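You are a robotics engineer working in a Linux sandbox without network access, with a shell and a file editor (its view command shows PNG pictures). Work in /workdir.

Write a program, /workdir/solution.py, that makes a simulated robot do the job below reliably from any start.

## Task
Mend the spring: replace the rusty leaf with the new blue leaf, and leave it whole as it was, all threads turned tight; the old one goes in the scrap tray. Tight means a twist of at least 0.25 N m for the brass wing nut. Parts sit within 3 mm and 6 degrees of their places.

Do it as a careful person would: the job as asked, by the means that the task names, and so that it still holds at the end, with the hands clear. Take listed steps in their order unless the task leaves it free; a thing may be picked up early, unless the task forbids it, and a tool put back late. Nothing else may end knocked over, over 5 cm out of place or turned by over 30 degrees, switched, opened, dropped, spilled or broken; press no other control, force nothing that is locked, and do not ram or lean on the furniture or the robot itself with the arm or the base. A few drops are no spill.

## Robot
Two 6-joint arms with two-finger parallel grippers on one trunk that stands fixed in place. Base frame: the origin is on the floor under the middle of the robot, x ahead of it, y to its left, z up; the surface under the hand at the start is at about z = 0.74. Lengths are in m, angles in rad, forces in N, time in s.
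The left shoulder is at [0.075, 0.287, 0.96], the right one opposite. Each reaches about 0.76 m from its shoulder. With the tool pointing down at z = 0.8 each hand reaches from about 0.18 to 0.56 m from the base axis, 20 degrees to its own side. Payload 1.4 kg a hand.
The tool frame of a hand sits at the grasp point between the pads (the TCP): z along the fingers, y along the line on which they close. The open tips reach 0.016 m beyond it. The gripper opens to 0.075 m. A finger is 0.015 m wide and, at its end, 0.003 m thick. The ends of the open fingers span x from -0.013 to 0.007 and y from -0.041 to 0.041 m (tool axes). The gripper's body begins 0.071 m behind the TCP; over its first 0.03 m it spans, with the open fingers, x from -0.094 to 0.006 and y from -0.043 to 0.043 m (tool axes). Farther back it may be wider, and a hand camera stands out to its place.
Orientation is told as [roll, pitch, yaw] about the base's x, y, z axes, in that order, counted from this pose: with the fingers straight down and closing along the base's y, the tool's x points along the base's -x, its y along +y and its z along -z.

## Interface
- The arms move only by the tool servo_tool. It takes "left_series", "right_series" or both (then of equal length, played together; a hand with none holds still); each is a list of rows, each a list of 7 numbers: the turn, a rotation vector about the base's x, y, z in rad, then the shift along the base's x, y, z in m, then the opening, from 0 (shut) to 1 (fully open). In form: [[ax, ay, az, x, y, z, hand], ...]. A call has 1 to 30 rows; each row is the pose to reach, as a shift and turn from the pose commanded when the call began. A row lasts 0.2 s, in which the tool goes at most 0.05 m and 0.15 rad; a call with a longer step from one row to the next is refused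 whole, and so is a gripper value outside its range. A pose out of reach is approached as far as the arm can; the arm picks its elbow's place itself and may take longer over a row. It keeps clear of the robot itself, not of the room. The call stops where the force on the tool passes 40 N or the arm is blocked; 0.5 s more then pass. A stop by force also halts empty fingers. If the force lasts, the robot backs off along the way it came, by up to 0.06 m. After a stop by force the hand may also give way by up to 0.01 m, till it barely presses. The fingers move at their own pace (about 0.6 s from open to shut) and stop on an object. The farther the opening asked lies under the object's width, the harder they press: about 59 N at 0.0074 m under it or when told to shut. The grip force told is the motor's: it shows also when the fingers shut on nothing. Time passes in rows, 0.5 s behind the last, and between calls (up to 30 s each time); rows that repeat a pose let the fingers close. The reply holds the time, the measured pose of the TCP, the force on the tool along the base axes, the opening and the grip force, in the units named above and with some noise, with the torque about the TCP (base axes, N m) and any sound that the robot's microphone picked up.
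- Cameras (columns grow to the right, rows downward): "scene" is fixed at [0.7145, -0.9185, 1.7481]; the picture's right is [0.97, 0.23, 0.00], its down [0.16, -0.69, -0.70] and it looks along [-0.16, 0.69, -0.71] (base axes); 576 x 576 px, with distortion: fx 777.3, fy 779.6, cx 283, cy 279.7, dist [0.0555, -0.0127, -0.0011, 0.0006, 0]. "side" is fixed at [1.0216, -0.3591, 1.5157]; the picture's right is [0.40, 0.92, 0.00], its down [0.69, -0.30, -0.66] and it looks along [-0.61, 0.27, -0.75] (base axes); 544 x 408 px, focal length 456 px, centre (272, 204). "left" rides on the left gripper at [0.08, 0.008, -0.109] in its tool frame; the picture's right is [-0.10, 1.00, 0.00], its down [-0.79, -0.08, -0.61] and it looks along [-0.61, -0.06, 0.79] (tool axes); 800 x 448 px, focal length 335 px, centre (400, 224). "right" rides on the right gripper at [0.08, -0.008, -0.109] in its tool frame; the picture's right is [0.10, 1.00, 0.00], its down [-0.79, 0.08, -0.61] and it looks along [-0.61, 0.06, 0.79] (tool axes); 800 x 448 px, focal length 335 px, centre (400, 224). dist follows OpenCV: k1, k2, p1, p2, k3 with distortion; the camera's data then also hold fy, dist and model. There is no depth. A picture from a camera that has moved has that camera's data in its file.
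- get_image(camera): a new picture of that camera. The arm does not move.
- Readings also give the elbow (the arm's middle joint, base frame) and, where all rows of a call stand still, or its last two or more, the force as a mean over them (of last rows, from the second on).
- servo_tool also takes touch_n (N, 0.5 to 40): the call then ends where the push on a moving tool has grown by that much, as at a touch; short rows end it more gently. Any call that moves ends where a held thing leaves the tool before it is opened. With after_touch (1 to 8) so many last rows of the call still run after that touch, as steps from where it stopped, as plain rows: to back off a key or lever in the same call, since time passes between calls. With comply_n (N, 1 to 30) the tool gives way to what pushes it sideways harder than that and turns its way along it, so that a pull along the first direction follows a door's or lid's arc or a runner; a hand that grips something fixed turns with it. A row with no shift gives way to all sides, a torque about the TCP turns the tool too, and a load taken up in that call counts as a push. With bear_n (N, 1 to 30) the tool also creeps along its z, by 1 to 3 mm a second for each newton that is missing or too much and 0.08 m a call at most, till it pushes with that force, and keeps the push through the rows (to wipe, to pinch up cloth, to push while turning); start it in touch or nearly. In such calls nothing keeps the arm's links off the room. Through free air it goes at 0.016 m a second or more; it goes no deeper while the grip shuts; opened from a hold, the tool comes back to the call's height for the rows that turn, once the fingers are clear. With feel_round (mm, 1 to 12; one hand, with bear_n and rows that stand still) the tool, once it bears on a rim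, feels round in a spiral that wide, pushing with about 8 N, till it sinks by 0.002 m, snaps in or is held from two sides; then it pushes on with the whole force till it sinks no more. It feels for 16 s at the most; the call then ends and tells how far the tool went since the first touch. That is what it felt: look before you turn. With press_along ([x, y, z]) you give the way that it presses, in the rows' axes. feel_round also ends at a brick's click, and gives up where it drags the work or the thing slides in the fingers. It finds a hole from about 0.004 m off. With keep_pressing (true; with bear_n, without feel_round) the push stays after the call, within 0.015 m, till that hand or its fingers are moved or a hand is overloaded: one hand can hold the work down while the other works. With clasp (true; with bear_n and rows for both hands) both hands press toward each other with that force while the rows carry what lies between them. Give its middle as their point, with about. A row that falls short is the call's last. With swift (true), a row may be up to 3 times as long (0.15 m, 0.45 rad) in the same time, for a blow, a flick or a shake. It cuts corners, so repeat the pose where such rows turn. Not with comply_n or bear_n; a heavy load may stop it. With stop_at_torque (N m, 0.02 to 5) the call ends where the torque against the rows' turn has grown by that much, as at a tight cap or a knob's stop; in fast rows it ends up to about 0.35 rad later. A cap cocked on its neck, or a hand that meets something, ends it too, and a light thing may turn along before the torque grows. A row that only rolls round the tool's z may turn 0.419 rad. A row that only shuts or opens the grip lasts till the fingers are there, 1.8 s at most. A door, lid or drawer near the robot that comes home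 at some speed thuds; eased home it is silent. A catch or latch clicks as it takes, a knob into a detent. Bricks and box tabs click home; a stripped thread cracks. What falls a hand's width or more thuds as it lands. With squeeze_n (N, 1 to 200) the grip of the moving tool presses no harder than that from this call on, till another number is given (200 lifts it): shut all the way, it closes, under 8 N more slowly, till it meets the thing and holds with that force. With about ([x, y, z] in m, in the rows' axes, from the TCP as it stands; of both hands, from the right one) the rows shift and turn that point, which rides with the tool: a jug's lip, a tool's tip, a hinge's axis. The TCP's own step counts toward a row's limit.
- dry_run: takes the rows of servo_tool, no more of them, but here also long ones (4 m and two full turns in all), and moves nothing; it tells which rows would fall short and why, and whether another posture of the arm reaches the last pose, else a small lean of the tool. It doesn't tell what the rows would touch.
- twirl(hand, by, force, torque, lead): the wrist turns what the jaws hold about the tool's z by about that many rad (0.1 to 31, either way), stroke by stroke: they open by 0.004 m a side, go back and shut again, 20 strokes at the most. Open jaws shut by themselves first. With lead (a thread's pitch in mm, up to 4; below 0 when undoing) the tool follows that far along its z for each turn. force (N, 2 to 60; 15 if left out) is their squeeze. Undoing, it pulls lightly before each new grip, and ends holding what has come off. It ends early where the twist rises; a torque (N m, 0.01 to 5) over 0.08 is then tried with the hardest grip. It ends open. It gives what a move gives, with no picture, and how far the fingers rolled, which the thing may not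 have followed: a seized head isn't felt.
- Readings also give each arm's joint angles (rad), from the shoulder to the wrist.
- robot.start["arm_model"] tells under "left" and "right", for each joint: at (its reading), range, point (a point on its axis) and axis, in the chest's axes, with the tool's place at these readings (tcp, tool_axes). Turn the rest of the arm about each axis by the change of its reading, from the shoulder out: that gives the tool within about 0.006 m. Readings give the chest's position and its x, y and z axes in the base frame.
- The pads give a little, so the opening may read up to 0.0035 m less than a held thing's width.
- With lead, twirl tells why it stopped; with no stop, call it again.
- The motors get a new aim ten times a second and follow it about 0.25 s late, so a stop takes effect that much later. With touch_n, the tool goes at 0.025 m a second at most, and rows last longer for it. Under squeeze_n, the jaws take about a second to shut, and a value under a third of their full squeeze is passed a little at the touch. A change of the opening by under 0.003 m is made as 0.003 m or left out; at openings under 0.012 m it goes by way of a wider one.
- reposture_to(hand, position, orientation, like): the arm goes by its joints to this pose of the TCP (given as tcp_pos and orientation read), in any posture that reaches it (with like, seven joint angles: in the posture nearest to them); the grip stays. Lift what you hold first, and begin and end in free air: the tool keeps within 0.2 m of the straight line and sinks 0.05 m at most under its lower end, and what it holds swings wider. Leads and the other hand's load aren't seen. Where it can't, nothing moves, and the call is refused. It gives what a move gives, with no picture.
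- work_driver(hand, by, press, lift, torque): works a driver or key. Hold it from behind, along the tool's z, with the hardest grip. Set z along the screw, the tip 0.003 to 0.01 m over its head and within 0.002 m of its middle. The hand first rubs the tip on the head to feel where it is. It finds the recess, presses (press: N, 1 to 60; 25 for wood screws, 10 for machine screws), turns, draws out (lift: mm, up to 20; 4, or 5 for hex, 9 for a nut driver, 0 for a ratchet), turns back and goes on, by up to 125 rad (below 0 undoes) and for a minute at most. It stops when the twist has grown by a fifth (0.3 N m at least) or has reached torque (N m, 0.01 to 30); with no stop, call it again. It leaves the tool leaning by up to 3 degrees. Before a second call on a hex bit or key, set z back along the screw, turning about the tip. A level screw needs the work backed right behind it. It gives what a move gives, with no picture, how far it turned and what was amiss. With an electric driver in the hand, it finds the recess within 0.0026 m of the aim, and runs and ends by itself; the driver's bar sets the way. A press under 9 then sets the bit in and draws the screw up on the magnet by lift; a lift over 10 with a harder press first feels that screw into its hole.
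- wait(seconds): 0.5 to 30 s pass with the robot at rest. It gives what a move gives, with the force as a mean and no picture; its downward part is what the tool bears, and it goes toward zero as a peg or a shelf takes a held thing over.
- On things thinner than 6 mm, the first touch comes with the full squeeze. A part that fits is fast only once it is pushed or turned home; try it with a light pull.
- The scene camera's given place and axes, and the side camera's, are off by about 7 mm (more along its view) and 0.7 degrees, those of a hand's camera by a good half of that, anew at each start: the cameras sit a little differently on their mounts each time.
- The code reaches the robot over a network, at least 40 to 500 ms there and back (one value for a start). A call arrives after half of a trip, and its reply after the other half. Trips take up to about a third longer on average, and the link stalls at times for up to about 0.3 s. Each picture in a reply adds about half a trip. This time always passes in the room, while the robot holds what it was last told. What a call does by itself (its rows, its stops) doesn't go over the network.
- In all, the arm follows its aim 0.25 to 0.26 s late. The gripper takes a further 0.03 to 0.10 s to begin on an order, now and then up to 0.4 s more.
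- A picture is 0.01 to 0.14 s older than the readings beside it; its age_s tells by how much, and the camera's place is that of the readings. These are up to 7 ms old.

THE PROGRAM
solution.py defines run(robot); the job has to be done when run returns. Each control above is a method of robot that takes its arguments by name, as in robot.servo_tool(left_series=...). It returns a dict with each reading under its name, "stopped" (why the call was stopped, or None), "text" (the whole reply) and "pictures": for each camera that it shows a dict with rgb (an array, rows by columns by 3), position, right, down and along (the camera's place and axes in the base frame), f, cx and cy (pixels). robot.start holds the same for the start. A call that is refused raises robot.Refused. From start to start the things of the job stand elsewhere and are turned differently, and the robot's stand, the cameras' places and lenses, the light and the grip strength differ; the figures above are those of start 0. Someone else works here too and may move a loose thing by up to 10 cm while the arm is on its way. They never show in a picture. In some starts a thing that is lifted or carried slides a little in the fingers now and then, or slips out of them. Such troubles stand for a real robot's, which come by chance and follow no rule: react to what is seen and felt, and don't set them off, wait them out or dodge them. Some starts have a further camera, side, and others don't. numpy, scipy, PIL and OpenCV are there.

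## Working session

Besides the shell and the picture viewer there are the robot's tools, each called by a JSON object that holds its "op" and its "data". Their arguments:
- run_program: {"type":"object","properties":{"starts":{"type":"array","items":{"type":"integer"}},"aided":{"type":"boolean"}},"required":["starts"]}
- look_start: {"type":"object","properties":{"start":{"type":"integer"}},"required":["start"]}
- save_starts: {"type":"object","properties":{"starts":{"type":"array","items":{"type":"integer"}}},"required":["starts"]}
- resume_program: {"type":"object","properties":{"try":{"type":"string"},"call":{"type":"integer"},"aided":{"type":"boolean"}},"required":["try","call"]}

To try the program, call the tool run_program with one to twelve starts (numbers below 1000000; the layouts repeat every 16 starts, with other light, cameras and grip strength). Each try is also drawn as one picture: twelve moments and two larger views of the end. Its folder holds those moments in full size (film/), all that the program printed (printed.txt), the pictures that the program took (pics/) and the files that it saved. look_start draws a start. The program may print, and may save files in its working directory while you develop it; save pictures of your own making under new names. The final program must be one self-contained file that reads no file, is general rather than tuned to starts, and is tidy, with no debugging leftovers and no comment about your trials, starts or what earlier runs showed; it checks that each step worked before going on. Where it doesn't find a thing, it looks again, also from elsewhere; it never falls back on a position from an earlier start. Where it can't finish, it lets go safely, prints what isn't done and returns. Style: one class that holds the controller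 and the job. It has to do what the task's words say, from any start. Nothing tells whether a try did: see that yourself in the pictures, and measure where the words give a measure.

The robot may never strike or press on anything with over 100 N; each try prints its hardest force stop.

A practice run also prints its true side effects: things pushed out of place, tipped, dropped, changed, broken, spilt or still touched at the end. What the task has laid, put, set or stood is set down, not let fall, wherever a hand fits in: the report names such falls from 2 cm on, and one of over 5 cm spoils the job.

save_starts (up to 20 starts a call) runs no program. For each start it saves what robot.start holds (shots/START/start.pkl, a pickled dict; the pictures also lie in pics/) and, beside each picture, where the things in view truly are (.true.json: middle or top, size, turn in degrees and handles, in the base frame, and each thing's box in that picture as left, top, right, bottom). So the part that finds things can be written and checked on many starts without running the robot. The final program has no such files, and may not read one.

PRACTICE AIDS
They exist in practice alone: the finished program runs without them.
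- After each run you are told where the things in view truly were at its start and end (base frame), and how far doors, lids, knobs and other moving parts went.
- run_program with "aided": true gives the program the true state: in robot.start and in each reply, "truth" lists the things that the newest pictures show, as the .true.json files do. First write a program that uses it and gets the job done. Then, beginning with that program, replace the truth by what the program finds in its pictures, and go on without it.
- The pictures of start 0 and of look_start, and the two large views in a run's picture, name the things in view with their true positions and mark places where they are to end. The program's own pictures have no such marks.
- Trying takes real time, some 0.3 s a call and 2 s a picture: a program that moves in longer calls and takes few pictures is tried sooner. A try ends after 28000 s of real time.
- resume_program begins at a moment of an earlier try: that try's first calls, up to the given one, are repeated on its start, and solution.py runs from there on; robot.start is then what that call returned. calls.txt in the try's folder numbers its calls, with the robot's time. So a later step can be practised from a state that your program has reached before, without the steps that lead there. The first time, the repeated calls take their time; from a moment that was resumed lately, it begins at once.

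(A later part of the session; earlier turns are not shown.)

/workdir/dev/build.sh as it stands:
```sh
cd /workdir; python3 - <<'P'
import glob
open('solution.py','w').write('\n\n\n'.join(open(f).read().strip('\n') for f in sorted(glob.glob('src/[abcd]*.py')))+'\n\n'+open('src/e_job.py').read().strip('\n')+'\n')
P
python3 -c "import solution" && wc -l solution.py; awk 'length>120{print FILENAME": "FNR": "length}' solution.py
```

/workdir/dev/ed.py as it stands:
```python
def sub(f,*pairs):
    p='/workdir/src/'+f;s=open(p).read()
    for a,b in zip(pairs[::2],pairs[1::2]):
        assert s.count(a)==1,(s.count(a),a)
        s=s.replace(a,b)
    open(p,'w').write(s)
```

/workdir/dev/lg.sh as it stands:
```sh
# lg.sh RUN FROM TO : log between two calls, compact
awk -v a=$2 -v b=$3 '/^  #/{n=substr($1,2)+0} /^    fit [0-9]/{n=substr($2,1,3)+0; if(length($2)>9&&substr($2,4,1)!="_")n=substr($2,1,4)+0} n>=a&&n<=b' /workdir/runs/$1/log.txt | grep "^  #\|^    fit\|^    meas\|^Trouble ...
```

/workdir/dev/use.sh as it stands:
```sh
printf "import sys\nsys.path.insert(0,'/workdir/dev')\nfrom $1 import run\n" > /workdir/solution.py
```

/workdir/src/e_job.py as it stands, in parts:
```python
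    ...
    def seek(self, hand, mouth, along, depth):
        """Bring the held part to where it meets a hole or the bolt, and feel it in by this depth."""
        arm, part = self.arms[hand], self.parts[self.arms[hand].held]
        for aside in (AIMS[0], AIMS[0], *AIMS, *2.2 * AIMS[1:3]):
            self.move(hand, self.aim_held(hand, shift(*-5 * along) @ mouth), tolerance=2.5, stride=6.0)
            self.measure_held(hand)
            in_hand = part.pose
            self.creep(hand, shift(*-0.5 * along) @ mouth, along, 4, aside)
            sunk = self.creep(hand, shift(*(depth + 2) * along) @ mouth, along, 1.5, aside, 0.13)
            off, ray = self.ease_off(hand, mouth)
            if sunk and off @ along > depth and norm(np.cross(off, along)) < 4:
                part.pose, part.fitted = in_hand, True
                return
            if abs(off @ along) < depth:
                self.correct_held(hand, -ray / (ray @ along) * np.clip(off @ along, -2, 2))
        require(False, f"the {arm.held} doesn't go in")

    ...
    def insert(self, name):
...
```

{"op": "run_program", "data": {"starts": [900,901,902,903,904,905,906,907,908,909,910,911]}}

```text
start 900: the program ran to its end; ended at 1164 s after 538 calls; force stops 0; side effects: none; picture: runs/060_start900/film.png
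truly, at the start (base frame, m): long black leaf middle [0.435, 0.223, 0.804], turned -45.0 degrees; blue leaf middle [0.305, 0.289, 0.749], turned -139.0 degrees; short black leaf middle [0.435, 0.223, 0.826], turned -45.0 degrees; red clip pin middle [0.354, 0.294, 0.824], turned -45.0 degrees; red clip pin middle [0.507, 0.142, 0.824], turned -45.0 degrees; brass wing nut middle [0.435, 0.223, 0.844], turned -45.0 degrees; rusty leaf middle [0.435, 0.223, 0.815], turned -45.0 degrees; scrap top [0.53, -0.064, 0.744], turned -45.0 degrees; scrap tray middle [0.53, -0.064, 0.752], turned -45.0 degrees
truly, at the end (base frame, m): long black leaf middle [0.435, 0.223, 0.804], turned -45.0 degrees; blue leaf middle [0.434, 0.223, 0.815], turned 135.0 degrees; short black leaf middle [0.435, 0.223, 0.826], turned -45.0 degrees; red clip pin middle [0.353, 0.294, 0.824], turned -45.0 degrees; red clip pin middle [0.506, 0.142, 0.824], turned -45.0 degrees; brass wing nut middle [0.435, 0.223, 0.844], turned 53.0 degrees; rusty leaf middle [0.517, -0.05, 0.753], turned -45.0 degrees; scrap top [0.53, -0.064, 0.744], turned -45.0 degrees; leaflet middle [0.662, 0.426, 0.873], turned -35.0 degrees
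0:#13 1:#29 2:#45 3:#61 4:#192 5:#209 6:#231 7:#279 8:#306 9:#457 10:#497 11:#537 12:#537 13:#538 t=1164 real=1104

start 901: the program ran to its end; ended at 1097 s after 536 calls; force stops 0; side effects: none; picture: runs/060_start901/film.png
truly, at the start (base frame, m): long black leaf middle [0.399, 0.117, 0.804], turned -45.0 degrees; blue leaf middle [0.277, 0.191, 0.749], turned 37.0 degrees; short black leaf middle [0.399, 0.117, 0.826], turned -45.0 degrees; red clip pin middle [0.318, 0.189, 0.824], turned -45.0 degrees; red clip pin middle [0.471, 0.036, 0.824], turned -45.0 degrees; brass wing nut middle [0.399, 0.117, 0.844], turned -45.0 degrees; rusty leaf middle [0.399, 0.117, 0.815], turned -45.0 degrees; scrap top [0.426, -0.066, 0.744], turned 144.0 degrees; scrap tray middle [0.426, -0.066, 0.752], turned 144.0 degrees; leaflet middle [0.524, 0.386, 0.873], turned -43.0 degrees
truly, at the end (base frame, m): long black leaf middle [0.399, 0.117, 0.804], turned -45.0 degrees; blue leaf middle [0.399, 0.117, 0.815], turned 135.0 degrees; short black leaf middle [0.399, 0.116, 0.826], turned -45.0 degrees; red clip pin middle [0.471, 0.036, 0.824], turned -45.0 degrees; brass wing nut middle [0.399, 0.117, 0.844], turned 28.0 degrees; rusty leaf middle [0.413, -0.058, 0.753], turned -40.0 degrees; scrap top [0.426, -0.066, 0.744], turned 144.0 degrees; leaflet middle [0.524, 0.386, 0.873], turned -43.0 degrees; scrap tray middle [0.426, -0.066, 0.752], turned 144.0 degrees
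0:#13 1:#28 2:#44 3:#64 4:#191 5:#211 6:#231 7:#263 8:#296 9:#446 10:#483 11:#535 12:#535 13:#536 t=1096 real=1041

start 902: the program ran to its end; ended at 1258 s after 601 calls; force stops 0; side effects: none; picture: runs/060_start902/film.png
truly, at the start (base frame, m): long black leaf middle [0.47, 0.046, 0.804], turned -45.0 degrees; blue leaf middle [0.255, 0.145, 0.749], turned -39.0 degrees; short black leaf middle [0.47, 0.046, 0.826], turned -45.0 degrees; red clip pin middle [0.389, 0.118, 0.824], turned -45.0 degrees; red clip pin middle [0.542, -0.035, 0.824], turned -45.0 degrees; brass wing nut middle [0.47, 0.046, 0.844], turned -45.0 degrees; rusty leaf middle [0.47, 0.046, 0.815], turned -45.0 degrees; scrap top [0.566, -0.24, 0.744], turned -45.0 degrees; scrap tray middle [0.566, -0.24, 0.752], turned -45.0 degrees
truly, at the end (base frame, m): long black leaf middle [0.47, 0.046, 0.804], turned -45.0 degrees; blue leaf middle [0.47, 0.047, 0.815], turned -45.0 degrees; short black leaf middle [0.471, 0.045, 0.826], turned -46.0 degrees; red clip pin middle [0.39, 0.117, 0.824], turned -45.0 degrees; red clip pin middle [0.542, -0.035, 0.824], turned -45.0 degrees; brass wing nut middle [0.47, 0.046, 0.844], turned 31.0 degrees; rusty leaf middle [0.562, -0.233, 0.753], turned 135.0 degrees; scrap top [0.566, -0.24, 0.744], turned -45.0 degrees; scrap tray middle [0.566, -0.24, 0.752], turned -45.0 degrees
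0:#13 1:#29 2:#50 3:#70 4:#211 5:#231 6:#276 7:#307 8:#345 9:#505 10:#555 11:#600 12:#600 13:#601 t=1258 real=1126

start 903: the program ran to its end; ended at 1157 s after 549 calls; force stops 0; side effects: none; picture: runs/060_start903/film.png
truly, at the start (base frame, m): long black leaf middle [0.435, 0.152, 0.804], turned -45.0 degrees; blue leaf middle [0.343, 0.187, 0.749], turned -132.0 degrees; short black leaf middle [0.435, 0.152, 0.826], turned -45.0 degrees; red clip pin middle [0.354, 0.224, 0.824], turned -45.0 degrees; red clip pin middle [0.507, 0.071, 0.824], turned -45.0 degrees; brass wing nut middle [0.435, 0.152, 0.844], turned -45.0 degrees; rusty leaf middle [0.435, 0.152, 0.815], turned -45.0 degrees; scrap top [0.53, -0.134, 0.744], turned -45.0 degrees; leaflet middle [0.614, 0.338, 0.873], turned -46.0 degrees; scrap tray middle [0.53, -0.134, 0.752], turned -45.0 degrees
truly, at the end (base frame, m): long black leaf middle [0.435, 0.152, 0.804], turned -45.0 degrees; blue leaf middle [0.435, 0.152, 0.815], turned -45.0 degrees; short black leaf middle [0.435, 0.152, 0.826], turned -45.0 degrees; red clip pin middle [0.506, 0.071, 0.824], turned -46.0 degrees; brass wing nut middle [0.435, 0.152, 0.844], turned 35.0 degrees; rusty leaf middle [0.52, -0.125, 0.753], turned -45.0 degrees; scrap top [0.53, -0.134, 0.744], turned -45.0 degrees; leaflet middle [0.614, 0.338, 0.873], turned -46.0 degrees; scrap tray middle [0.53, -0.134, 0.752], turned -45.0 degrees
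0:#13 1:#30 2:#45 3:#61 4:#188 5:#206 6:#226 7:#254 8:#293 9:#450 10:#500 11:#548 12:#548 13:#549 t=1157 real=1112

start 904: the program ran to its end; ended at 1277 s after 526 calls; force stops 0; side effects: none; picture: runs/060_start904/film.png
truly, at the start (base frame, m): long black leaf middle [0.4, 0.187, 0.804], turned -45.0 degrees; blue leaf middle [0.348, 0.264, 0.749], turned -133.0 degrees; short black leaf middle [0.4, 0.187, 0.826], turned -45.0 degrees; red clip pin middle [0.318, 0.259, 0.824], turned -45.0 degrees; red clip pin middle [0.471, 0.106, 0.824], turned -45.0 degrees; brass wing nut middle [0.4, 0.187, 0.844], turned -45.0 degrees; rusty leaf middle [0.4, 0.187, 0.815], turned -45.0 degrees; scrap top [0.495, -0.099, 0.744], turned -45.0 degrees; scrap tray middle [0.495, -0.099, 0.752], turned -45.0 degrees
truly, at the end (base frame, m): long black leaf middle [0.399, 0.187, 0.804], turned -45.0 degrees; blue leaf middle [0.4, 0.187, 0.815], turned 135.0 degrees; short black leaf middle [0.4, 0.187, 0.826], turned -45.0 degrees; red clip pin middle [0.318, 0.259, 0.824], turned -44.0 degrees; red clip pin middle [0.471, 0.107, 0.824], turned -45.0 degrees; brass wing nut middle [0.4, 0.187, 0.844], turned 38.0 degrees; rusty leaf middle [0.483, -0.089, 0.753], turned -45.0 degrees; scrap top [0.495, -0.099, 0.744], turned -45.0 degrees; leaflet middle [0.651, 0.402, 0.873], turned -46.0 degrees; scrap tray middle [0.495, -0.099, 0.752], turned -45.0 degrees
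0:#13 1:#28 2:#43 3:#62 [#175 stopped in row 19 (left hand): the held thing left the tool; the commanded pose is now the] 4:#181 5:#198 6:#218 7:#253 8:#278 9:#429 10:#483 11:#525 12:#525 13:#526 t=1277 real=1105

start 905: the program ran to its end; ended at 1269 s after 628 calls; force stops 0; side effects: none; picture: runs/060_start905/film.png
truly, at the start (base frame, m): long black leaf middle [0.47, 0.117, 0.804], turned -45.0 degrees; blue leaf middle [0.263, 0.12, 0.749], turned -48.0 degrees; short black leaf middle [0.47, 0.117, 0.826], turned -45.0 degrees; red clip pin middle [0.389, 0.189, 0.824], turned -45.0 degrees; red clip pin middle [0.542, 0.036, 0.824], turned -45.0 degrees; brass wing nut middle [0.47, 0.117, 0.844], turned -45.0 degrees; rusty leaf middle [0.47, 0.117, 0.815], turned -45.0 degrees; scrap top [0.566, -0.169, 0.744], turned -45.0 degrees; leaflet middle [0.58, 0.308, 0.873], turned -25.0 degrees; scrap tray middle [0.566, -0.169, 0.752], turned -45.0 degrees
truly, at the end (base frame, m): long black leaf middle [0.47, 0.117, 0.804], turned -45.0 degrees; blue leaf middle [0.47, 0.118, 0.815], turned -45.0 degrees; short black leaf middle [0.471, 0.117, 0.826], turned -45.0 degrees; red clip pin middle [0.389, 0.188, 0.824], turned -43.0 degrees; red clip pin middle [0.542, 0.036, 0.824], turned -45.0 degrees; brass wing nut middle [0.47, 0.117, 0.844], turned 39.0 degrees; rusty leaf middle [0.559, -0.163, 0.753], turned 139.0 degrees; scrap top [0.566, -0.169, 0.744], turned -45.0 degrees; leaflet middle [0.58, 0.308, 0.873], turned -25.0 degrees; scrap tray middle [0.566, -0.169, 0.752], turned -45.0 degrees
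0:#13 1:#28 2:#43 3:#61 4:#198 5:#216 6:#269 7:#315 8:#353 9:#515 10:#576 11:#627 12:#627 13:#628 t=1269 real=1120

start 906: the program ran to its end; ended at 1314 s after 648 calls; force stops 0; side effects: none; picture: runs/060_start906/film.png
truly, at the start (base frame, m): long black leaf middle [0.47, 0.046, 0.804], turned -45.0 degrees; blue leaf middle [0.259, 0.111, 0.749], turned -38.0 degrees; short black leaf middle [0.47, 0.046, 0.826], turned -45.0 degrees; red clip pin middle [0.389, 0.118, 0.824], turned -45.0 degrees; red clip pin middle [0.542, -0.035, 0.824], turned -45.0 degrees; brass wing nut middle [0.47, 0.046, 0.844], turned -45.0 degrees; rusty leaf middle [0.47, 0.046, 0.815], turned -45.0 degrees; scrap top [0.566, -0.24, 0.744], turned -45.0 degrees; scrap tray middle [0.566, -0.24, 0.752], turned -45.0 degrees; leaflet middle [0.594, 0.259, 0.873], turned -45.0 degrees
truly, at the end (base frame, m): long black leaf middle [0.47, 0.046, 0.804], turned -45.0 degrees; blue leaf middle [0.47, 0.047, 0.815], turned -45.0 degrees; short black leaf middle [0.47, 0.047, 0.826], turned -45.0 degrees; red clip pin middle [0.389, 0.118, 0.824], turned -45.0 degrees; red clip pin middle [0.542, -0.035, 0.824], turned -45.0 degrees; brass wing nut middle [0.47, 0.046, 0.844], turned 28.0 degrees; rusty leaf middle [0.556, -0.229, 0.753], turned 139.0 degrees; scrap top [0.566, -0.24, 0.744], turned -45.0 degrees; leaflet middle [0.594, 0.259, 0.873], turned -45.0 degrees; scrap tray middle [0.566, -0.24, 0.752], turned -45.0 degrees
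0:#13 [#23 something is in the right hand's way] 1:#40 2:#60 3:#75 4:#220 5:#237 6:#283 7:#320 8:#350 [#350 no hand can get at the nut] [#354 no hand can get at the nut] 9:#547 10:#598 11:#647 12:#647 13:#648 t=1314 real=1172

start 907: the program ran to its end; ended at 1194 s after 567 calls; force stops 0; side effects: none; picture: runs/060_start907/film.png
truly, at the start (base frame, m): long black leaf middle [0.4, 0.258, 0.804], turned -45.0 degrees; blue leaf middle [0.169, 0.404, 0.749], turned -62.0 degrees; short black leaf middle [0.4, 0.258, 0.826], turned -45.0 degrees; red clip pin middle [0.318, 0.33, 0.824], turned -45.0 degrees; red clip pin middle [0.471, 0.177, 0.824], turned -45.0 degrees; brass wing nut middle [0.4, 0.258, 0.844], turned -45.0 degrees; rusty leaf middle [0.4, 0.258, 0.815], turned -45.0 degrees; scrap top [0.422, 0.081, 0.744], turned -43.0 degrees; leaflet middle [0.491, 0.47, 0.873], turned -65.0 degrees; scrap tray middle [0.422, 0.081, 0.752], turned -43.0 degrees
truly, at the end (base frame, m): long black leaf middle [0.4, 0.258, 0.804], turned -45.0 degrees; blue leaf middle [0.4, 0.258, 0.815], turned -45.0 degrees; short black leaf middle [0.4, 0.258, 0.826], turned -45.0 degrees; red clip pin middle [0.318, 0.33, 0.824], turned -45.0 degrees; red clip pin middle [0.471, 0.177, 0.824], turned -45.0 degrees; brass wing nut middle [0.4, 0.258, 0.844], turned 46.0 degrees; rusty leaf middle [0.413, 0.088, 0.753], turned -42.0 degrees; scrap top [0.422, 0.081, 0.744], turned -42.0 degrees; leaflet middle [0.491, 0.47, 0.873], turned -65.0 degrees; scrap tray middle [0.422, 0.081, 0.752], turned -42.0 degrees
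0:#13 1:#30 2:#46 3:#61 4:#184 5:#202 6:#222 7:#270 8:#300 9:#462 10:#503 11:#566 12:#566 13:#567 t=1194 real=1086

start 908: the program ran to its end; ended at 1372 s after 539 calls; force stops 0; side effects: none; picture: runs/060_start908/film.png
truly, at the start (base frame, m): long black leaf middle [0.435, 0.152, 0.804], turned -45.0 degrees; blue leaf middle [0.264, 0.213, 0.749], turned -48.0 degrees; short black leaf middle [0.435, 0.152, 0.826], turned -45.0 degrees; red clip pin middle [0.354, 0.224, 0.824], turned -45.0 degrees; red clip pin middle [0.507, 0.071, 0.824], turned -45.0 degrees; brass wing nut middle [0.435, 0.152, 0.844], turned -45.0 degrees; rusty leaf middle [0.435, 0.152, 0.815], turned -45.0 degrees; scrap top [0.53, -0.134, 0.744], turned -45.0 degrees; scrap tray middle [0.53, -0.134, 0.752], turned -45.0 degrees; leaflet middle [0.627, 0.35, 0.873], turned -53.0 degrees
truly, at the end (base frame, m): long black leaf middle [0.435, 0.152, 0.804], turned -45.0 degrees; blue leaf middle [0.435, 0.152, 0.815], turned -45.0 degrees; short black leaf middle [0.435, 0.151, 0.826], turned -45.0 degrees; red clip pin middle [0.354, 0.224, 0.824], turned -44.0 degrees; red clip pin middle [0.506, 0.071, 0.824], turned -45.0 degrees; brass wing nut middle [0.435, 0.152, 0.844], turned 33.0 degrees; rusty leaf middle [0.52, -0.125, 0.753], turned -45.0 degrees; scrap top [0.53, -0.134, 0.744], turned -45.0 degrees; leaflet middle [0.627, 0.35, 0.873], turned -53.0 degrees; scrap tray middle [0.53, -0.134, 0.752], turned -45.0 degrees
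0:#13 1:#13 2:#29 3:#45 4:#170 5:#190 6:#209 7:#238 8:#282 9:#443 10:#481 11:#538 12:#538 13:#539 t=1372 real=1157

start 909: the program ran to its end; ended at 1301 s after 603 calls; force stops 0; side effects: none; picture: runs/060_start909/film.png
truly, at the start (base frame, m): long black leaf middle [0.47, 0.046, 0.804], turned -45.0 degrees; blue leaf middle [0.24, 0.139, 0.749], turned -52.0 degrees; short black leaf middle [0.47, 0.046, 0.826], turned -45.0 degrees; red clip pin middle [0.389, 0.118, 0.824], turned -45.0 degrees; red clip pin middle [0.542, -0.035, 0.824], turned -45.0 degrees; brass wing nut middle [0.47, 0.046, 0.844], turned -45.0 degrees; rusty leaf middle [0.47, 0.046, 0.815], turned -45.0 degrees; scrap top [0.566, -0.24, 0.744], turned -45.0 degrees; leaflet middle [0.565, 0.268, 0.873], turned -25.0 degrees; scrap tray middle [0.566, -0.24, 0.752], turned -45.0 degrees
truly, at the end (base frame, m): long black leaf middle [0.47, 0.046, 0.804], turned -45.0 degrees; blue leaf middle [0.471, 0.046, 0.815], turned -45.0 degrees; short black leaf middle [0.47, 0.046, 0.826], turned -45.0 degrees; red clip pin middle [0.39, 0.117, 0.824], turned -45.0 degrees; red clip pin middle [0.541, -0.035, 0.824], turned -45.0 degrees; brass wing nut middle [0.47, 0.046, 0.844], turned 30.0 degrees; rusty leaf middle [0.552, -0.23, 0.753], turned 139.0 degrees; scrap top [0.566, -0.24, 0.744], turned -45.0 degrees; leaflet middle [0.565, 0.268, 0.873], turned -25.0 degrees; scrap tray middle [0.566, -0.24, 0.752], turned -45.0 degrees
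0:#13 1:#35 2:#50 3:#67 4:#207 5:#224 6:#265 7:#298 8:#330 9:#496 10:#553 11:#602 12:#602 13:#603 t=1301 real=1142

start 910: the program ran to its end; ended at 1568 s after 664 calls; force stops 0; side effects: none; picture: runs/060_start910/film.png
truly, at the start (base frame, m): long black leaf middle [0.435, 0.081, 0.804], turned -45.0 degrees; blue leaf middle [0.255, 0.15, 0.749], turned -65.0 degrees; short black leaf middle [0.435, 0.081, 0.826], turned -45.0 degrees; red clip pin middle [0.354, 0.153, 0.824], turned -45.0 degrees; red clip pin middle [0.507, 0.0, 0.824], turned -45.0 degrees; brass wing nut middle [0.435, 0.081, 0.844], turned -45.0 degrees; rusty leaf middle [0.435, 0.081, 0.815], turned -45.0 degrees; scrap top [0.53, -0.205, 0.744], turned -45.0 degrees; scrap tray middle [0.53, -0.205, 0.752], turned -45.0 degrees; leaflet middle [0.602, 0.306, 0.873], turned -51.0 degrees
truly, at the end (base frame, m): long black leaf middle [0.435, 0.081, 0.804], turned -45.0 degrees; blue leaf middle [0.435, 0.081, 0.815], turned -45.0 degrees; short black leaf middle [0.435, 0.081, 0.826], turned -45.0 degrees; red clip pin middle [0.353, 0.153, 0.824], turned -46.0 degrees; red clip pin middle [0.506, 0.0, 0.824], turned -45.0 degrees; brass wing nut middle [0.435, 0.081, 0.844], turned 29.0 degrees; rusty leaf middle [0.517, -0.196, 0.753], turned 139.0 degrees; scrap top [0.53, -0.205, 0.744], turned -45.0 degrees; leaflet middle [0.602, 0.306, 0.873], turned -51.0 degrees; scrap tray middle [0.53, -0.205, 0.752], turned -45.0 degrees
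0:#13 1:#13 2:#30 3:#45 4:#189 5:#208 6:#262 7:#292 8:#331 9:#497 10:#614 11:#663 12:#663 13:#664 t=1568 real=1277

start 911: the program ran to its end; ended at 1477 s after 719 calls; force stops 0; side effects: none; picture: runs/060_start911/film.png
truly, at the start (base frame, m): long black leaf middle [0.47, 0.046, 0.804], turned -45.0 degrees; blue leaf middle [0.305, 0.108, 0.749], turned -49.0 degrees; short black leaf middle [0.47, 0.046, 0.826], turned -45.0 degrees; red clip pin middle [0.389, 0.118, 0.824], turned -45.0 degrees; red clip pin middle [0.542, -0.035, 0.824], turned -45.0 degrees; brass wing nut middle [0.47, 0.046, 0.844], turned -45.0 degrees; rusty leaf middle [0.47, 0.046, 0.815], turned -45.0 degrees; scrap top [0.566, -0.24, 0.744], turned -45.0 degrees; scrap tray middle [0.566, -0.24, 0.752], turned -45.0 degrees
truly, at the end (base frame, m): long black leaf middle [0.47, 0.046, 0.804], turned -45.0 degrees; blue leaf middle [0.47, 0.046, 0.815], turned -45.0 degrees; short black leaf middle [0.47, 0.045, 0.826], turned -45.0 degrees; red clip pin middle [0.388, 0.118, 0.824], turned -45.0 degrees; red clip pin middle [0.542, -0.035, 0.824], turned -44.0 degrees; brass wing nut middle [0.47, 0.046, 0.844], turned 33.0 degrees; rusty leaf middle [0.562, -0.234, 0.753], turned 139.0 degrees; scrap top [0.566, -0.24, 0.744], turned -45.0 degrees; scrap tray middle [0.566, -0.24, 0.752], turned -45.0 degrees; leaflet middle [0.615, 0.146, 0.873], turned -36.0 degrees
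0:#13 1:#13 2:#28 3:#47 4:#193 5:#212 6:#254 7:#304 8:#364 9:#521 10:#674 11:#718 12:#718 13:#719 t=1477 real=1234
```

```bash
cd /workdir && sh dev/lg.sh 060_start911 521 674 120 | grep -v "^fit" | awk '{print}' | cut -c1-110 | head -170
```

```text
meas nut 0.72 (-0.8 1.0 89.6 | -1.6 0.9 77.8) 
=== step 10 put in the left pin
#522 l -> (-357 89 261) off [-1.1 -2.4 1.7] F [ 0 -0 -1] w 61.5 
#523 r -> (1 -95 89) off [-0.5 0.4 0.9] F [ 0 -4 1] w 30.7 
meas left pin 0.66 (1.9 -93.5 7.0 | 0.3 -0.1 -74.7) 
#525 r -> (2 -93 43) off [-0.5 0.8 0.6] F [1 1 1] w 30.7 
meas left pin 0.83 (2.5 -95.3 6.9 | 0.2 -0.0 -74.2) 
#527 r -> (3 -95 19) off [-0.0 1.2 1.8] F [-1 0 2] w 30.7 
#528 r -> (3 -95 19) off [-0.4 1.3 1.7] F [-1 1 4] w 31.0 
#529 r -> (3 -95 19) off [-0.3 1.2 1.6] F [-1 -2 3] w 31.0 
#530 r -> (3 -95 19) off [-0.0 1.1 1.6] F [-1 0 3] w 30.7 
#531 r -> (3 -95 19) off [-0.5 1.1 1.5] F [-1 0 4] w 30.7 
#532 r -> (3 -95 19) off [-0.1 0.9 1.4] F [-1 3 6] w 30.7 
#533 r -> (3 -95 19) off [0.1 1.0 1.4] F [-1 -3 4] w 30.7 
#534 r -> (3 -95 19) off [0.1 1.1 1.5] F [ 0 -2 3] w 31.0 
#535 r -> (3 -95 19) off [0.1 1.0 1.4] F [-1 -0 5] w 30.7 
#536 r -> (3 -95 19) off [0.1 1.0 1.3] F [-1 -1 5] w 30.7 
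#537 open right 0 -> 13.0 f 50
#538 r -> (4 -98 55) off [0.5 -3.3 -5.6] F [ 0 1 -2] w 13.0 
#539 r -> (-108 -104 97) off [1.2 -0.8 -2.7] F [-0 0 1] w 13.0 
#540 r -> (-108 -95 97) off [0.8 -1.6 -2.5] F [ 0 -4 -0] w 13.0 
#541 r -> (-108 -95 97) off [-0.3 0.0 -0.7] F [-0 2 -1] w 13.0 
meas left pin 0.70 (-112.0 -95.3 83.5 | -1.0 0.1 1.0) in hand (6.0 0.3 10.5 | 149.0 -0.2 -90.5)
#543 r -> (-108 -92 97) off [-1.1 -2.4 -1.8] F [-1 3 -1] w 13.0 
#544 r -> (-108 -92 97) off [1.4 0.2 -0.9] F [-1 2 -1] w 13.0 
#545 r -> (-108 -90 97) off [-0.1 -2.7 -1.9] F [ 0 -3 0] w 13.0 
#546 r -> (-108 -90 96) off [1.1 -0.3 0.3] F [ 1 -3 0] w 13.0 
#547 r -> (-108 -89 97) off [-0.1 0.2 0.6] F [ 1 -4 -0] w 13.0 
#548 r -> (-107 -87 96) off [1.0 -0.9 -0.3] F [ 1 -4 0] w 13.0 
#549 r -> (-108 -86 97) off [-0.0 -1.1 -0.7] F [ 1 -3 1] w 13.0 
#550 r -> (-107 -86 97) off [0.3 -0.8 -1.1] F [ 1 -4 -1] w 13.0 
#551 r -> (-108 -85 96) off [-0.3 -0.8 -0.6] F [ 1 -4 -0] w 13.0 
#552 r -> (-108 -85 97) off [0.5 -1.7 -1.1] F [ 0 -3 -2] w 13.0 
#553 r -> (-107 -85 96) off [-0.0 -0.8 -0.7] F [-1 2 -0] w 13.0 
#554 r -> (-109 -84 96) off [0.3 -1.9 -0.7] F [ 1 -3 -1] w 13.0 
#555 r -> (-107 -84 98) off [0.2 -1.7 -1.9] F [ 1 -2 -2] w 13.0 
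#556 r -> (-107 -84 95) off [0.5 -0.9 0.2] F [ 0 -5 -2] w 13.0 
#557 r -> (-109 -83 97) off [0.6 -2.0 -1.2] F [ 1 -4 -2] w 13.0 
#558 r -> (-106 -83 97) off [0.0 -1.6 -0.7] F [-1 0 -1] w 13.0 
#559 r -> (-109 -83 95) off [0.2 -1.1 -0.6] F [ 1 -3 0] w 13.0 
#560 r -> (-109 -85 94) off [0.1 0.0 -0.5] F [ 1 -3 -0] w 13.0 
meas left pin 0.79 (-108.9 -84.0 81.1 | 1.7 -0.6 -0.5) in hand (6.9 0.2 11.1 | 150.5 0.4 -90.6)
#562 r -> (-108 -95 98) off [0.7 -2.3 -4.0] F [-1 3 -2] w 13.0 
#563 r -> (-108 -95 98) off [0.0 -1.9 -1.8] F [-1 1 -2] w 13.0 
#564 r -> (-108 -95 98) off [-0.5 0.4 1.2] F [-0 0 -2] w 13.0 
meas left pin 0.72 (-109.7 -95.2 86.5 | -1.4 0.7 0.1) in hand (6.0 0.3 10.5 | 148.9 0.0 -90.3)
#566 r -> (-108 -92 97) off [-0.1 -0.4 0.1] F [-0 2 -1] w 13.0 
#567 r -> (-108 -91 97) off [0.2 -1.8 -0.1] F [ 0 -4 -2] w 13.0 
#568 r -> (-108 -91 97) off [0.5 1.1 0.3] F [ 1 -1 1] w 13.0 
#569 r -> (-108 -88 97) off [0.7 -1.6 -0.5] F [-0 -3 -0] w 13.0 
#570 r -> (-107 -88 96) off [0.1 -0.1 -0.8] F [-1 -4 -0] w 13.0 
#571 r -> (-108 -87 97) off [-0.2 -0.9 -0.9] F [ 0 -4 0] w 13.0 
#572 r -> (-107 -86 97) off [-0.0 -0.9 -0.6] F [-0 -3 -1] w 13.0 
#573 r -> (-108 -86 96) off [-0.2 0.1 -0.3] F [ 0 -5 0] w 13.0 
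#574 r -> (-108 -84 97) off [0.4 -1.8 -1.1] F [ 1 -2 -1] w 13.0 
#575 r -> (-107 -84 96) off [-0.2 -0.9 -1.2] F [-1 2 0] w 13.0 
#576 r -> (-109 -83 96) off [-0.1 -1.9 -1.1] F [ 1 -2 0] w 13.0 
#577 r -> (-107 -83 98) off [-0.3 -2.1 -1.6] F [ 1 -4 -0] w 13.0 
#578 r -> (-107 -83 95) off [0.1 -1.5 0.5] F [-0 0 0] w 13.0 
#579 r -> (-109 -83 97) off [0.6 -0.6 -1.7] F [ 1 1 -2] w 13.0 
#580 r -> (-106 -83 97) off [-0.4 -1.3 -1.3] F [-1 0 -2] w 13.0 
#581 r -> (-109 -82 95) off [0.5 -2.1 0.3] F [ 0 -3 -1] w 13.0 
#582 r -> (-108 -82 99) off [1.2 -3.0 -1.5] F [-0 -0 -2] w 13.0 
#583 r -> (-107 -85 97) off [-0.1 -0.2 -0.2] F [-0 1 0] w 13.0 
meas left pin 0.79 (-108.1 -85.4 84.7 | -2.8 -0.3 0.1) in hand (6.2 0.2 10.6 | 146.9 0.2 -90.5)
#585 r -> (-108 -95 96) off [1.1 -2.6 -1.4] F [ 0 3 -2] w 13.0 
#586 r -> (-108 -95 96) off [1.1 -1.6 -1.4] F [-0 -3 -1] w 13.0 
meas left pin 0.75 (-106.2 -97.4 82.4 | 2.7 -0.4 -0.9) in hand (8.1 0.2 9.4 | 149.7 0.5 -90.3)
#588 r -> (-108 -92 97) off [-0.0 -0.6 0.6] F [-1 -4 -0] w 13.0 
#589 r -> (-108 -89 97) off [0.2 -1.6 -1.2] F [ 0 -3 -0] w 13.0 
#590 r -> (-108 -89 97) off [-0.3 0.4 -0.4] F [ 1 -4 0] w 13.0 
#591 r -> (-108 -87 97) off [-0.3 -1.2 -0.5] F [ 1 -4 0] w 13.0 
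#592 r -> (-108 -87 97) off [-0.2 -0.5 -0.4] F [ 1 -4 -0] w 13.0 
#593 r -> (-108 -86 97) off [-0.1 -0.9 -0.1] F [ 0 -5 -0] w 13.0 
#594 r -> (-107 -85 96) off [0.1 0.1 -0.5] F [-1 -0 0] w 13.0 
#595 r -> (-108 -84 97) off [-0.1 -1.3 -1.2] F [ 1 -3 -0] w 13.0 
#596 r -> (-107 -84 97) off [-0.5 -1.2 -0.6] F [ 0 -4 0] w 13.0 
#597 r -> (-108 -83 96) off [0.2 -1.2 -0.5] F [-1 1 1] w 13.0 
#598 r -> (-108 -83 98) off [0.1 -1.9 -0.6] F [ 0 -1 -2] w 13.0 
#599 r -> (-107 -83 96) off [-0.6 -1.8 0.3] F [-0 -1 0] w 13.0 
#600 r -> (-109 -83 96) off [0.6 -1.6 0.1] F [-0 -2 0] w 13.0 
#601 r -> (-107 -83 98) off [0.2 -0.9 -1.2] F [ 1 -1 -2] w 13.0 
#602 r -> (-107 -82 95) off [0.1 -0.9 0.5] F [ 1 -2 0] w 13.0 
#603 r -> (-109 -82 97) off [0.3 -1.7 -1.9] F [ 0 -2 0] w 13.0 
#604 r -> (-106 -82 97) off [-0.6 -1.5 -1.4] F [ 0 -5 -0] w 13.0 
#605 r -> (-109 -82 95) off [0.2 0.6 0.3] F [ 0 -4 0] w 13.0 
#606 r -> (-108 -80 99) off [0.7 -1.6 -2.4] F [ 1 -2 -3] w 13.0 
#607 r -> (-107 -81 96) off [0.4 -0.1 -0.1] F [-1 1 -1] w 13.0 
meas left pin 0.76 (-108.2 -83.5 84.8 | -3.5 -0.1 0.6) in hand (7.5 0.2 8.8 | 146.6 0.3 -90.7)
#609 r -> (-108 -95 96) off [0.0 0.2 -1.5] F [-1 4 -0] w 13.0 
meas left pin 0.75 (-108.4 -96.0 82.3 | 2.9 0.3 -0.8) in hand (8.3 0.3 9.4 | 149.7 0.2 -90.2)
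#611 r -> (-106 -90 97) off [-0.5 -0.6 -0.6] F [-1 -4 -0] w 13.0 
#612 r -> (-106 -89 97) off [1.2 -0.9 -0.8] F [-1 -4 -0] w 13.0 
#613 r -> (-106 -88 97) off [0.5 -0.4 -1.0] F [-1 -5 -1] w 13.0 
#614 r -> (-106 -87 97) off [-0.3 -0.3 -0.7] F [ 0 -3 -0] w 13.0 
#615 r -> (-106 -86 97) off [-0.0 -0.9 -0.5] F [-0 -3 -1] w 13.0 
#616 r -> (-106 -86 96) off [0.4 -1.0 -0.0] F [ 1 -5 0] w 13.0 
#617 r -> (-107 -85 97) off [-0.3 -1.1 -0.7] F [ 1 -5 -1] w 13.0 
#618 r -> (-106 -85 97) off [0.1 -1.0 -1.0] F [ 1 -3 -0] w 13.0 
#619 r -> (-107 -84 96) off [-0.5 -0.6 0.0] F [ 0 -5 -1] w 13.0 
#620 r -> (-107 -83 98) off [0.4 -1.2 -0.9] F [-0 -2 -2] w 13.0 
#621 r -> (-105 -83 96) off [-0.5 -1.4 -0.1] F [ 0 -4 -1] w 13.0 
#622 r -> (-107 -83 96) off [0.0 -1.6 -0.2] F [ 1 -3 -0] w 13.0 
#623 r -> (-106 -83 98) off [-0.1 -1.3 -1.3] F [ 0 -3 -1] w 13.0 
#624 r -> (-106 -83 95) off [0.2 -1.3 0.7] F [-1 -0 2] w 13.0 
#625 r -> (-108 -82 98) off [-0.1 -1.4 -1.9] F [ 0 -3 -0] w 13.0 
#626 r -> (-105 -82 97) off [-0.8 -1.4 -0.8] F [-0 -4 -1] w 13.0 
#627 r -> (-107 -82 95) off [-0.2 -1.6 0.4] F [ 1 -1 1] w 13.0 
#628 r -> (-107 -82 99) off [0.6 -1.1 -2.3] F [-1 1 -2] w 13.0 
#629 r -> (-106 -83 96) off [-0.3 -0.4 -0.0] F [ 1 -0 -2] w 13.0 
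meas left pin 0.71 (-107.7 -85.6 85.2 | -3.4 -0.4 -0.1) in hand (7.3 0.2 8.8 | 146.6 0.6 -90.5)
#631 r -> (-108 -93 95) off [1.8 -1.9 -3.1] F [-0 1 -0] w 13.0 
#632 r -> (-108 -93 95) off [-0.6 -0.7 -1.0] F [ 1 -0 -2] w 13.0 
meas left pin 0.52 (-109.1 -96.4 83.8 | 2.0 1.0 -0.3) in hand (8.5 0.2 7.0 | 148.7 0.1 -89.7)
#634 r -> (-109 -89 95) off [-0.5 0.3 -0.3] F [ 1 -1 -1] w 13.0 
#635 r -> (-109 -87 95) off [0.6 -0.4 0.4] F [ 0 -3 -1] w 13.0 
#636 r -> (-109 -86 95) off [0.0 -0.2 -0.2] F [ 0 -4 -1] w 13.0 
#637 r -> (-109 -85 95) off [-0.2 -0.7 -0.7] F [ 2 -3 -0] w 13.0 
#638 r -> (-109 -84 95) off [1.0 -1.2 -0.4] F [-1 3 1] w 13.0 
#639 r -> (-110 -84 95) off [0.0 -1.1 -1.2] F [ 1 -3 -0] w 13.0 
#640 r -> (-109 -83 95) off [1.3 0.2 -1.0] F [-0 2 -2] w 13.0 
#641 r -> (-109 -82 94) off [0.2 -1.9 0.0] F [ 0 -3 -1] w 13.0 
#642 r -> (-110 -82 96) off [0.2 -1.1 -1.6] F [ 2 -5 -0] w 13.0 
#643 r -> (-108 -81 95) off [0.2 0.1 -0.2] F [ 0 -4 -1] w 13.0 
#644 r -> (-110 -80 94) off [0.5 -1.4 -0.1] F [ 1 -4 0] w 13.0 
#645 r -> (-109 -80 96) off [0.7 -1.6 -1.2] F [ 0 -2 -1] w 13.0 
#646 r -> (-109 -80 94) off [0.1 -0.9 0.7] F [ 1 -1 1] w 13.0 
#647 r -> (-111 -79 96) off [0.9 -1.4 -1.2] F [ 1 -4 -1] w 13.0 
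#648 r -> (-108 -79 95) off [0.6 -0.5 -0.7] F [ 0 -3 -1] w 13.0 
#649 r -> (-110 -78 93) off [0.9 -1.3 0.7] F [ 2 -3 1] w 13.0 
#650 r -> (-109 -78 97) off [0.2 -1.8 -1.6] F [ 0 -1 -2] w 13.0 
#651 r -> (-108 -78 94) off [0.1 -1.2 0.9] F [-1 -1 1] w 13.0 
#652 r -> (-111 -78 95) off [1.8 -0.5 -0.4] F [ 1 -4 0] w 13.0 
#653 r -> (-110 -79 94) off [0.4 -0.2 -0.9] F [ 1 -3 -1] w 13.0 
meas left pin 0.72 (-109.3 -82.5 83.3 | -2.6 -1.4 0.6) in hand (8.7 0.0 7.1 | 146.1 0.7 -91.1)
#655 r -> (-108 -72 95) off [1.5 -1.8 -0.5] F [ 0 -3 -1] w 13.0 
#656 r -> (-108 -67 95) off [0.7 -1.9 -0.7] F [-0 -5 -0] w 13.0 
#657 r -> (-108 -61 95) off [0.6 -1.8 -0.5] F [ 1 -4 -1] w 13.0 
#658 r -> (-108 -56 95) off [1.1 -0.1 -1.0] F [ 0 -3 0] w 13.0 
#659 r -> (-108 -50 95) off [0.5 -1.0 -0.3] F [ 0 -5 1] w 13.0 
#660 r -> (-108 -48 95) off [0.5 -2.3 -0.4] F [ 1 -5 0] w 13.0 
#661 r -> (-108 -47 95) off [0.7 -0.9 -0.4] F [ 1 -4 -0] w 13.0 
#662 r -> (-108 -45 95) off [1.2 -0.7 -0.9] F [ 1 -5 0] w 13.0 
#663 r -> (-108 -43 95) off [-0.1 -1.4 -0.2] F [ 1 -6 -1] w 13.0 
#664 r -> (-108 -41 95) off [0.8 -2.1 -0.6] F [ 1 -6 0] w 13.0 
#665 r -> (-107 -40 95) off [1.0 -0.1 -0.3] F [-0 -4 -0] w 13.0 
#666 r -> (-108 -38 94) off [-0.1 -0.0 1.1] F [ 1 -5 1] w 13.0 
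#667 r -> (-108 -38 95) off [2.3 1.3 1.1] F [ 1 -8 -2] w 13.0 
#668 r -> (-108 -38 93) off [0.6 0.5 1.6] F [-0 4 -1] w 13.0 
#669 r -> (-107 -37 95) off [-0.6 -0.4 -0.9] F [-0 3 -1] w 13.0 
#670 open right 31 -> 31.0 f 0
#671 r -> (-108 -38 128) off [0.6 1.1 -0.4] F [ 0 -0 -2] w 31.0 
#672 r -> (152 -433 267) off [1.4 -0.6 2.0] F [3 3 1] w 31.0 
#673 l -> (-133 -30 145) off [2.9 -1.2 3.2] F [-1 0 1] w 61.5 
meas left pin 0.84 (-107.1 -42.0 82.8 | 1.7 -2.7 1.1) 
=== step 11 put in the right pin
```

```bash
cd /workdir && cat /tmp/sk.py; python3 /tmp/sk.py 060 | cut -c1-200
```

```text
import re,glob,sys
for d in sorted(sum([glob.glob('/workdir/runs/%s_start*'%a) for a in sys.argv[1:]],[])):
    step=None;out={}
    for l in open(d+'/log.txt'):
        if l.startswith('=== step'): step=int(l.split()[2])
        m=re.match(r'\s+meas (.*?) ([\d.]+) \((\S+) (\S+) (\S+) \| (\S+) (\S+) (\S+)\) in hand',l)
        if m and step in(7,8,9,10,11) and float(m[2])>0:
            x,y,z,p=map(float,m.group(3,4,5,6))
            if step>=10 and y>-92 : out.setdefault(step,[]).append('%.1f'%(y+91))
            if step in (7,8) and abs(y)<10 and z<116.5: out.setdefault(step,[]).append('%.1f'%(114-z))
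            if step==9 and z<108: out.setdefault(step,[]).append('%.1f'%(106-z))
    print(d[-3:],' | '.join(' '.join(out.get(k,[])) for k in (7,8,9,10,11)))
900 -1.1 10.4 | 8.8 | 1.2 4.6 | 7.6 | 9.4
901 7.3 | 8.2 | 1.6 2.6 | 8.7 | 9.0
902 6.9 | 8.6 | 1.0 4.8 | 9.1 | 8.8
903 6.8 | 7.2 | 3.4 5.1 | 8.7 | 7.8
904 8.0 | 6.4 | 2.6 2.7 | 8.6 | 8.7
905 0.3 6.4 | 6.7 | 4.8 4.8 | 8.6 | 10.1
906 6.8 | 7.4 | 1.1 3.4 | 9.4 | 10.0
907 -1.3 8.0 | 7.8 | 0.8 -0.2 2.9 | 9.5 | 9.2
908 6.1 | 7.2 | 4.2 3.9 | 10.2 | 10.4
909 6.5 | 6.9 | 3.6 4.5 | 8.0 | 7.9
910 6.5 | 7.4 | 0.0 4.7 | 6.1 8.3 | 8.4
911 -1.8 6.9 | -0.9 6.7 | 2.6 4.8 | 7.0 5.6 7.5 5.4 8.5 | 8.4
```

```bash
cd /workdir && sh dev/lg.sh 060_start906 13 42 130 | grep -v "^fit"; sh dev/lg.sh 060_start906 345 375 130 | grep -v "^fit"; grep "meas nut" runs/060_start906/log.txt | sed -n '18,24p'
```

```text
meas tray 0.83 (269.4 -134.4 -0.1 | -0.1 -0.1 0.1) 
=== step 1 make room
#14 r -> (-193 -103 90) off [-1.5 -0.5 0.2] F [-1 3 2] w 45.1 
meas blue leaf 0.94 (-195.1 -104.5 17.8 | 0.0 0.0 -172.9) 
#16 r -> (-193 -104 44) off [-0.0 0.1 2.8] F [0 1 2] w 45.1 
meas blue leaf 0.94 (-195.3 -104.7 18.1 | 0.1 0.2 -173.1) 
#18 r -> (-194 -105 40) off [0.4 0.5 6.3] F [ 0 -0 1] w 45.1 SHORT
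#19 r -> (-194 -105 40) off [0.5 0.4 6.2] F [-1 -0 1] w 45.1 SHORT
#20 r -> (-194 -105 40) off [0.4 0.4 6.1] F [1 1 2] w 45.1 SHORT
#21 r -> (-194 -105 20) off [0.5 0.3 26.1] F [-1 -1 1] w 45.1 SHORT
#22 r -> (-194 -105 20) off [0.4 0.2 26.0] F [1 0 1] w 45.1 SHORT
#23 r -> (-194 -105 20) off [0.4 0.2 26.0] F [0 0 1] w 45.1 SHORT
Trouble: something is in the right hand's way
#25 r -> (-193 -104 81) off [0.8 -0.5 -3.0] F [-1 1 -1] w 45.1 
=== step 1 make room
#26 r -> (156 -418 264) off [-0.8 -0.6 0.4] F [1 2 2] w 45.1 
#27 l -> (-193 -104 89) off [-0.2 -0.0 -1.2] F [ 0 -0 1] w 45.1 
meas blue leaf 0.93 (-195.8 -103.7 17.4 | 0.0 0.2 -172.6) 
#29 l -> (-193 -103 43) off [-1.6 -0.6 -0.7] F [0 1 2] w 45.1 
meas blue leaf 0.89 (-196.4 -103.8 17.5 | 0.0 0.4 -172.8) 
#31 l -> (-194 -104 39) off [-0.5 0.0 -0.9] F [-1 -0 1] w 45.1 
#32 l -> (-194 -104 19) off [-0.9 -0.6 -0.0] F [0 0 2] w 45.1 
#33 open left 0 -> 34.9 f 54
#34 l -> (-174 -105 26) off [1.3 -0.6 -0.0] F [-3 -1 -4] w 34.9 
#35 l -> (-174 -105 22) off [2.7 0.4 -0.4] F [-1 -1 -3] w 34.9 
#36 l -> (-174 -105 17) off [2.6 -0.3 2.1] F [ 2 -0 4] w 34.9 
#37 l -> (-171 -105 19) off [0.1 -0.4 0.1] F [ 1 -0 4] w 34.9 
#38 open left 45 -> 44.8 f 0
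#39 l -> (-172 -106 52) off [-1.2 1.2 -0.6] F [ 3 0 -3] w 44.8 
meas blue leaf 0.93 (-172.7 -106.0 17.4 | -0.0 0.3 166.7) 
=== step 2 take out the left pin
#41 l -> (-380 78 262) off [0.1 -0.6 0.2] F [ 1 1 -1] w 44.8 
#42 r -> (-108 -41 119) off [-2.3 -0.8 -0.2] F [ 0 -1 2] w 31.0 
#345 l -> (-9 0 104) off [-0.5 -0.3 0.2] F [-0 -0 -2] w 34.6 
#346 l -> (-9 -0 99) off [-0.6 0.2 2.5] F [1 1 5] w 34.6 
#347 l -> (-9 0 102) off [-0.0 -0.2 0.0] F [-1 -1 2] w 34.6 
#348 open left 53 -> 52.8 f 0
#349 l -> (-9 0 137) off [2.2 0.1 -1.0] F [-1 0 -1] w 52.8 
meas short leaf 0.79 (0.6 0.2 92.7 | -0.1 0.4 -0.0) 
=== step 9 screw the nut tight
Trouble: no hand can get at the nut
#352 l -> (-7 1 171) off [1.6 0.8 0.0] F [ 0 0 -1] w 52.8 
=== step 9 screw the nut tight
#353 l -> (-167 96 190) off [1.8 1.8 1.3] F [-0 0 -1] w 59.8 
meas nut 0.00 (0.0 0.0 92.0 | 0.0 0.0 14.4) 
meas nut 0.00 (0.0 0.0 92.0 | 0.0 0.0 14.4) 
meas nut 0.00 (0.0 0.0 92.0 | 0.0 0.0 14.4) 
meas nut 0.84 (-168.5 95.0 -0.0 | -0.1 0.0 14.8) 
meas nut 0.45 (-167.3 88.6 15.4 | 123.1 -0.0 -162.8) 
meas nut 0.50 (-167.2 89.3 14.1 | 126.3 -0.4 -163.2) 
meas nut 0.70 (-168.3 91.9 9.3 | 143.9 2.9 -166.3) 
meas nut 0.75 (-168.2 92.4 8.5 | 147.6 2.4 -165.9) 
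meas nut 0.00 (-163.5 82.0 10.3 | 90.0 -20.0 -160.0) 
meas nut 0.00 (-163.5 82.0 10.3 | 90.0 -20.0 -160.0) 
meas nut 0.00 (-163.5 82.0 10.3 | 90.0 -20.0 -160.0) 
meas nut 0.00 (-163.5 82.0 10.3 | 90.0 -20.0 -160.0) 
meas nut 0.00 (-163.5 82.0 10.3 | 90.0 20.0 -160.0) 
meas nut 0.00 (-163.5 82.0 10.3 | 90.0 20.0 -160.0) 
meas nut 0.00 (-163.5 82.0 10.3 | 90.0 20.0 -160.0) 
meas nut 0.00 (-163.5 82.0 10.3 | 90.0 20.0 -160.0) 
Trouble: no hand can get at the nut
=== step 9 screw the nut tight
#356 l -> (-181 48 184) off [2.1 0.4 0.3] F [ 0 -1 1] w 59.8 
meas nut 0.00 (0.0 0.0 92.0 | 0.0 0.0 14.8) 
meas nut 0.00 (0.0 0.0 92.0 | 0.0 0.0 14.8) 
meas nut 0.00 (0.0 0.0 92.0 | 0.0 0.0 14.8) 
meas nut 0.82 (-166.6 95.6 -0.1 | -0.1 -0.0 -165.3) 
meas nut 0.00 (-165.0 85.0 15.4 | 123.0 0.0 -168.0) 
meas nut 0.00 (-165.0 85.0 15.4 | 123.0 0.0 -168.0) 
meas nut 0.00 (-165.0 85.0 15.4 | 123.0 0.0 -168.0) 
meas nut 0.00 (-165.0 85.0 15.4 | 123.0 0.0 -168.0) 
meas nut 0.00 (-160.5 80.5 10.3 | 90.0 -20.0 -160.0) 
meas nut 0.00 (-160.5 80.5 10.3 | 90.0 -20.0 -160.0) 
meas nut 0.00 (-160.5 80.5 10.3 | 90.0 -20.0 -160.0) 
meas nut 0.00 (-160.5 80.5 10.3 | 90.0 -20.0 -160.0) 
meas nut 0.49 (-164.7 85.4 10.3 | 90.0 20.0 -174.4) 
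meas nut 0.46 (-165.0 84.9 11.1 | 89.0 20.9 -175.5) 
meas nut 0.00 (-162.0 80.5 10.3 | 90.0 20.0 -160.0) 
meas nut 0.00 (-162.0 80.5 10.3 | 90.0 20.0 -160.0) 
#358 l -> (-168 95 91) off [0.7 0.9 -1.0] F [ 1 -1 0] w 62.7 
meas nut 0.82 (-166.5 95.7 -0.2 | 0.2 -0.3 -165.2) 
#360 l -> (-168 95 45) off [0.0 1.1 -0.0] F [ 0 -0 1] w 62.7 
meas nut 0.82 (-167.2 95.7 -0.5 | 0.0 -0.3 -165.4) 
#362 l -> (-169 95 20) off [0.7 0.2 -0.2] F [2 2 1] w 62.7 
#363 open left 0 -> 19.8 f 54
#364 l -> (-168 95 55) off [-0.5 -0.9 -1.9] F [-0 1 -2] w 19.8 
#365 l -> (7 1 146) off [-3.3 -1.5 -1.3] F [-6 -1 -1] w 19.8 
#366 l -> (7 1 133) off [1.1 0.5 1.3] F [-1 -0 1] w 19.8 
meas nut 0.92 (8.3 1.7 113.6 | 1.1 0.9 -75.1) in hand (4.3 -0.1 20.5 | -179.6 14.1 0.1)
#368 l -> (7 1 132) off [-1.2 -0.3 -6.1] F [-6 -3 -1] w 19.8 
#369 l -> (7 1 123) off [1.8 0.5 2.2] F [-2 -1 1] w 19.8 
#370 l -> (7 1 123) off [1.1 0.6 2.3] F [-3 -1 0] w 19.8 
#371 l -> (7 1 123) off [0.9 -0.4 2.5] F [-2 -0 -1] w 19.8 
#372 l -> (7 1 123) off [0.9 0.3 2.7] F [-1 -1 -0] w 19.8 
#373 l -> (7 1 123) off [0.6 -0.2 2.6] F [4 1 2] w 19.8 
#374 l -> (7 1 123) off [0.4 0.3 2.3] F [-3 -1 2] w 19.8 
#375 l -> (7 1 123) off [0.9 -0.0 2.6] F [2 1 4] w 19.8 
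    meas nut 0.00 (0.0 0.0 92.0 | 0.0 0.0 14.4) 
    meas nut 0.84 (-168.5 95.0 -0.0 | -0.1 0.0 14.8) 
    meas nut 0.45 (-167.3 88.6 15.4 | 123.1 -0.0 -162.8) 
    meas nut 0.50 (-167.2 89.3 14.1 | 126.3 -0.4 -163.2) 
    meas nut 0.70 (-168.3 91.9 9.3 | 143.9 2.9 -166.3) 
    meas nut 0.75 (-168.2 92.4 8.5 | 147.6 2.4 -165.9) 
    meas nut 0.00 (-163.5 82.0 10.3 | 90.0 -20.0 -160.0) 
```

```bash
cd /workdir && python3 - <<'P'
import sys; sys.path.insert(0,'dev')
from ed import sub
sub('e_job.py','''            if abs(off @ along) < depth:
''','''            if abs(off @ along) < 1.2 * depth:
''')
P
echo "0.2 3 leaf nut" > dev/drop.txt; sh dev/build.sh; sh dev/use.sh k
```

```text
1922 solution.py
```

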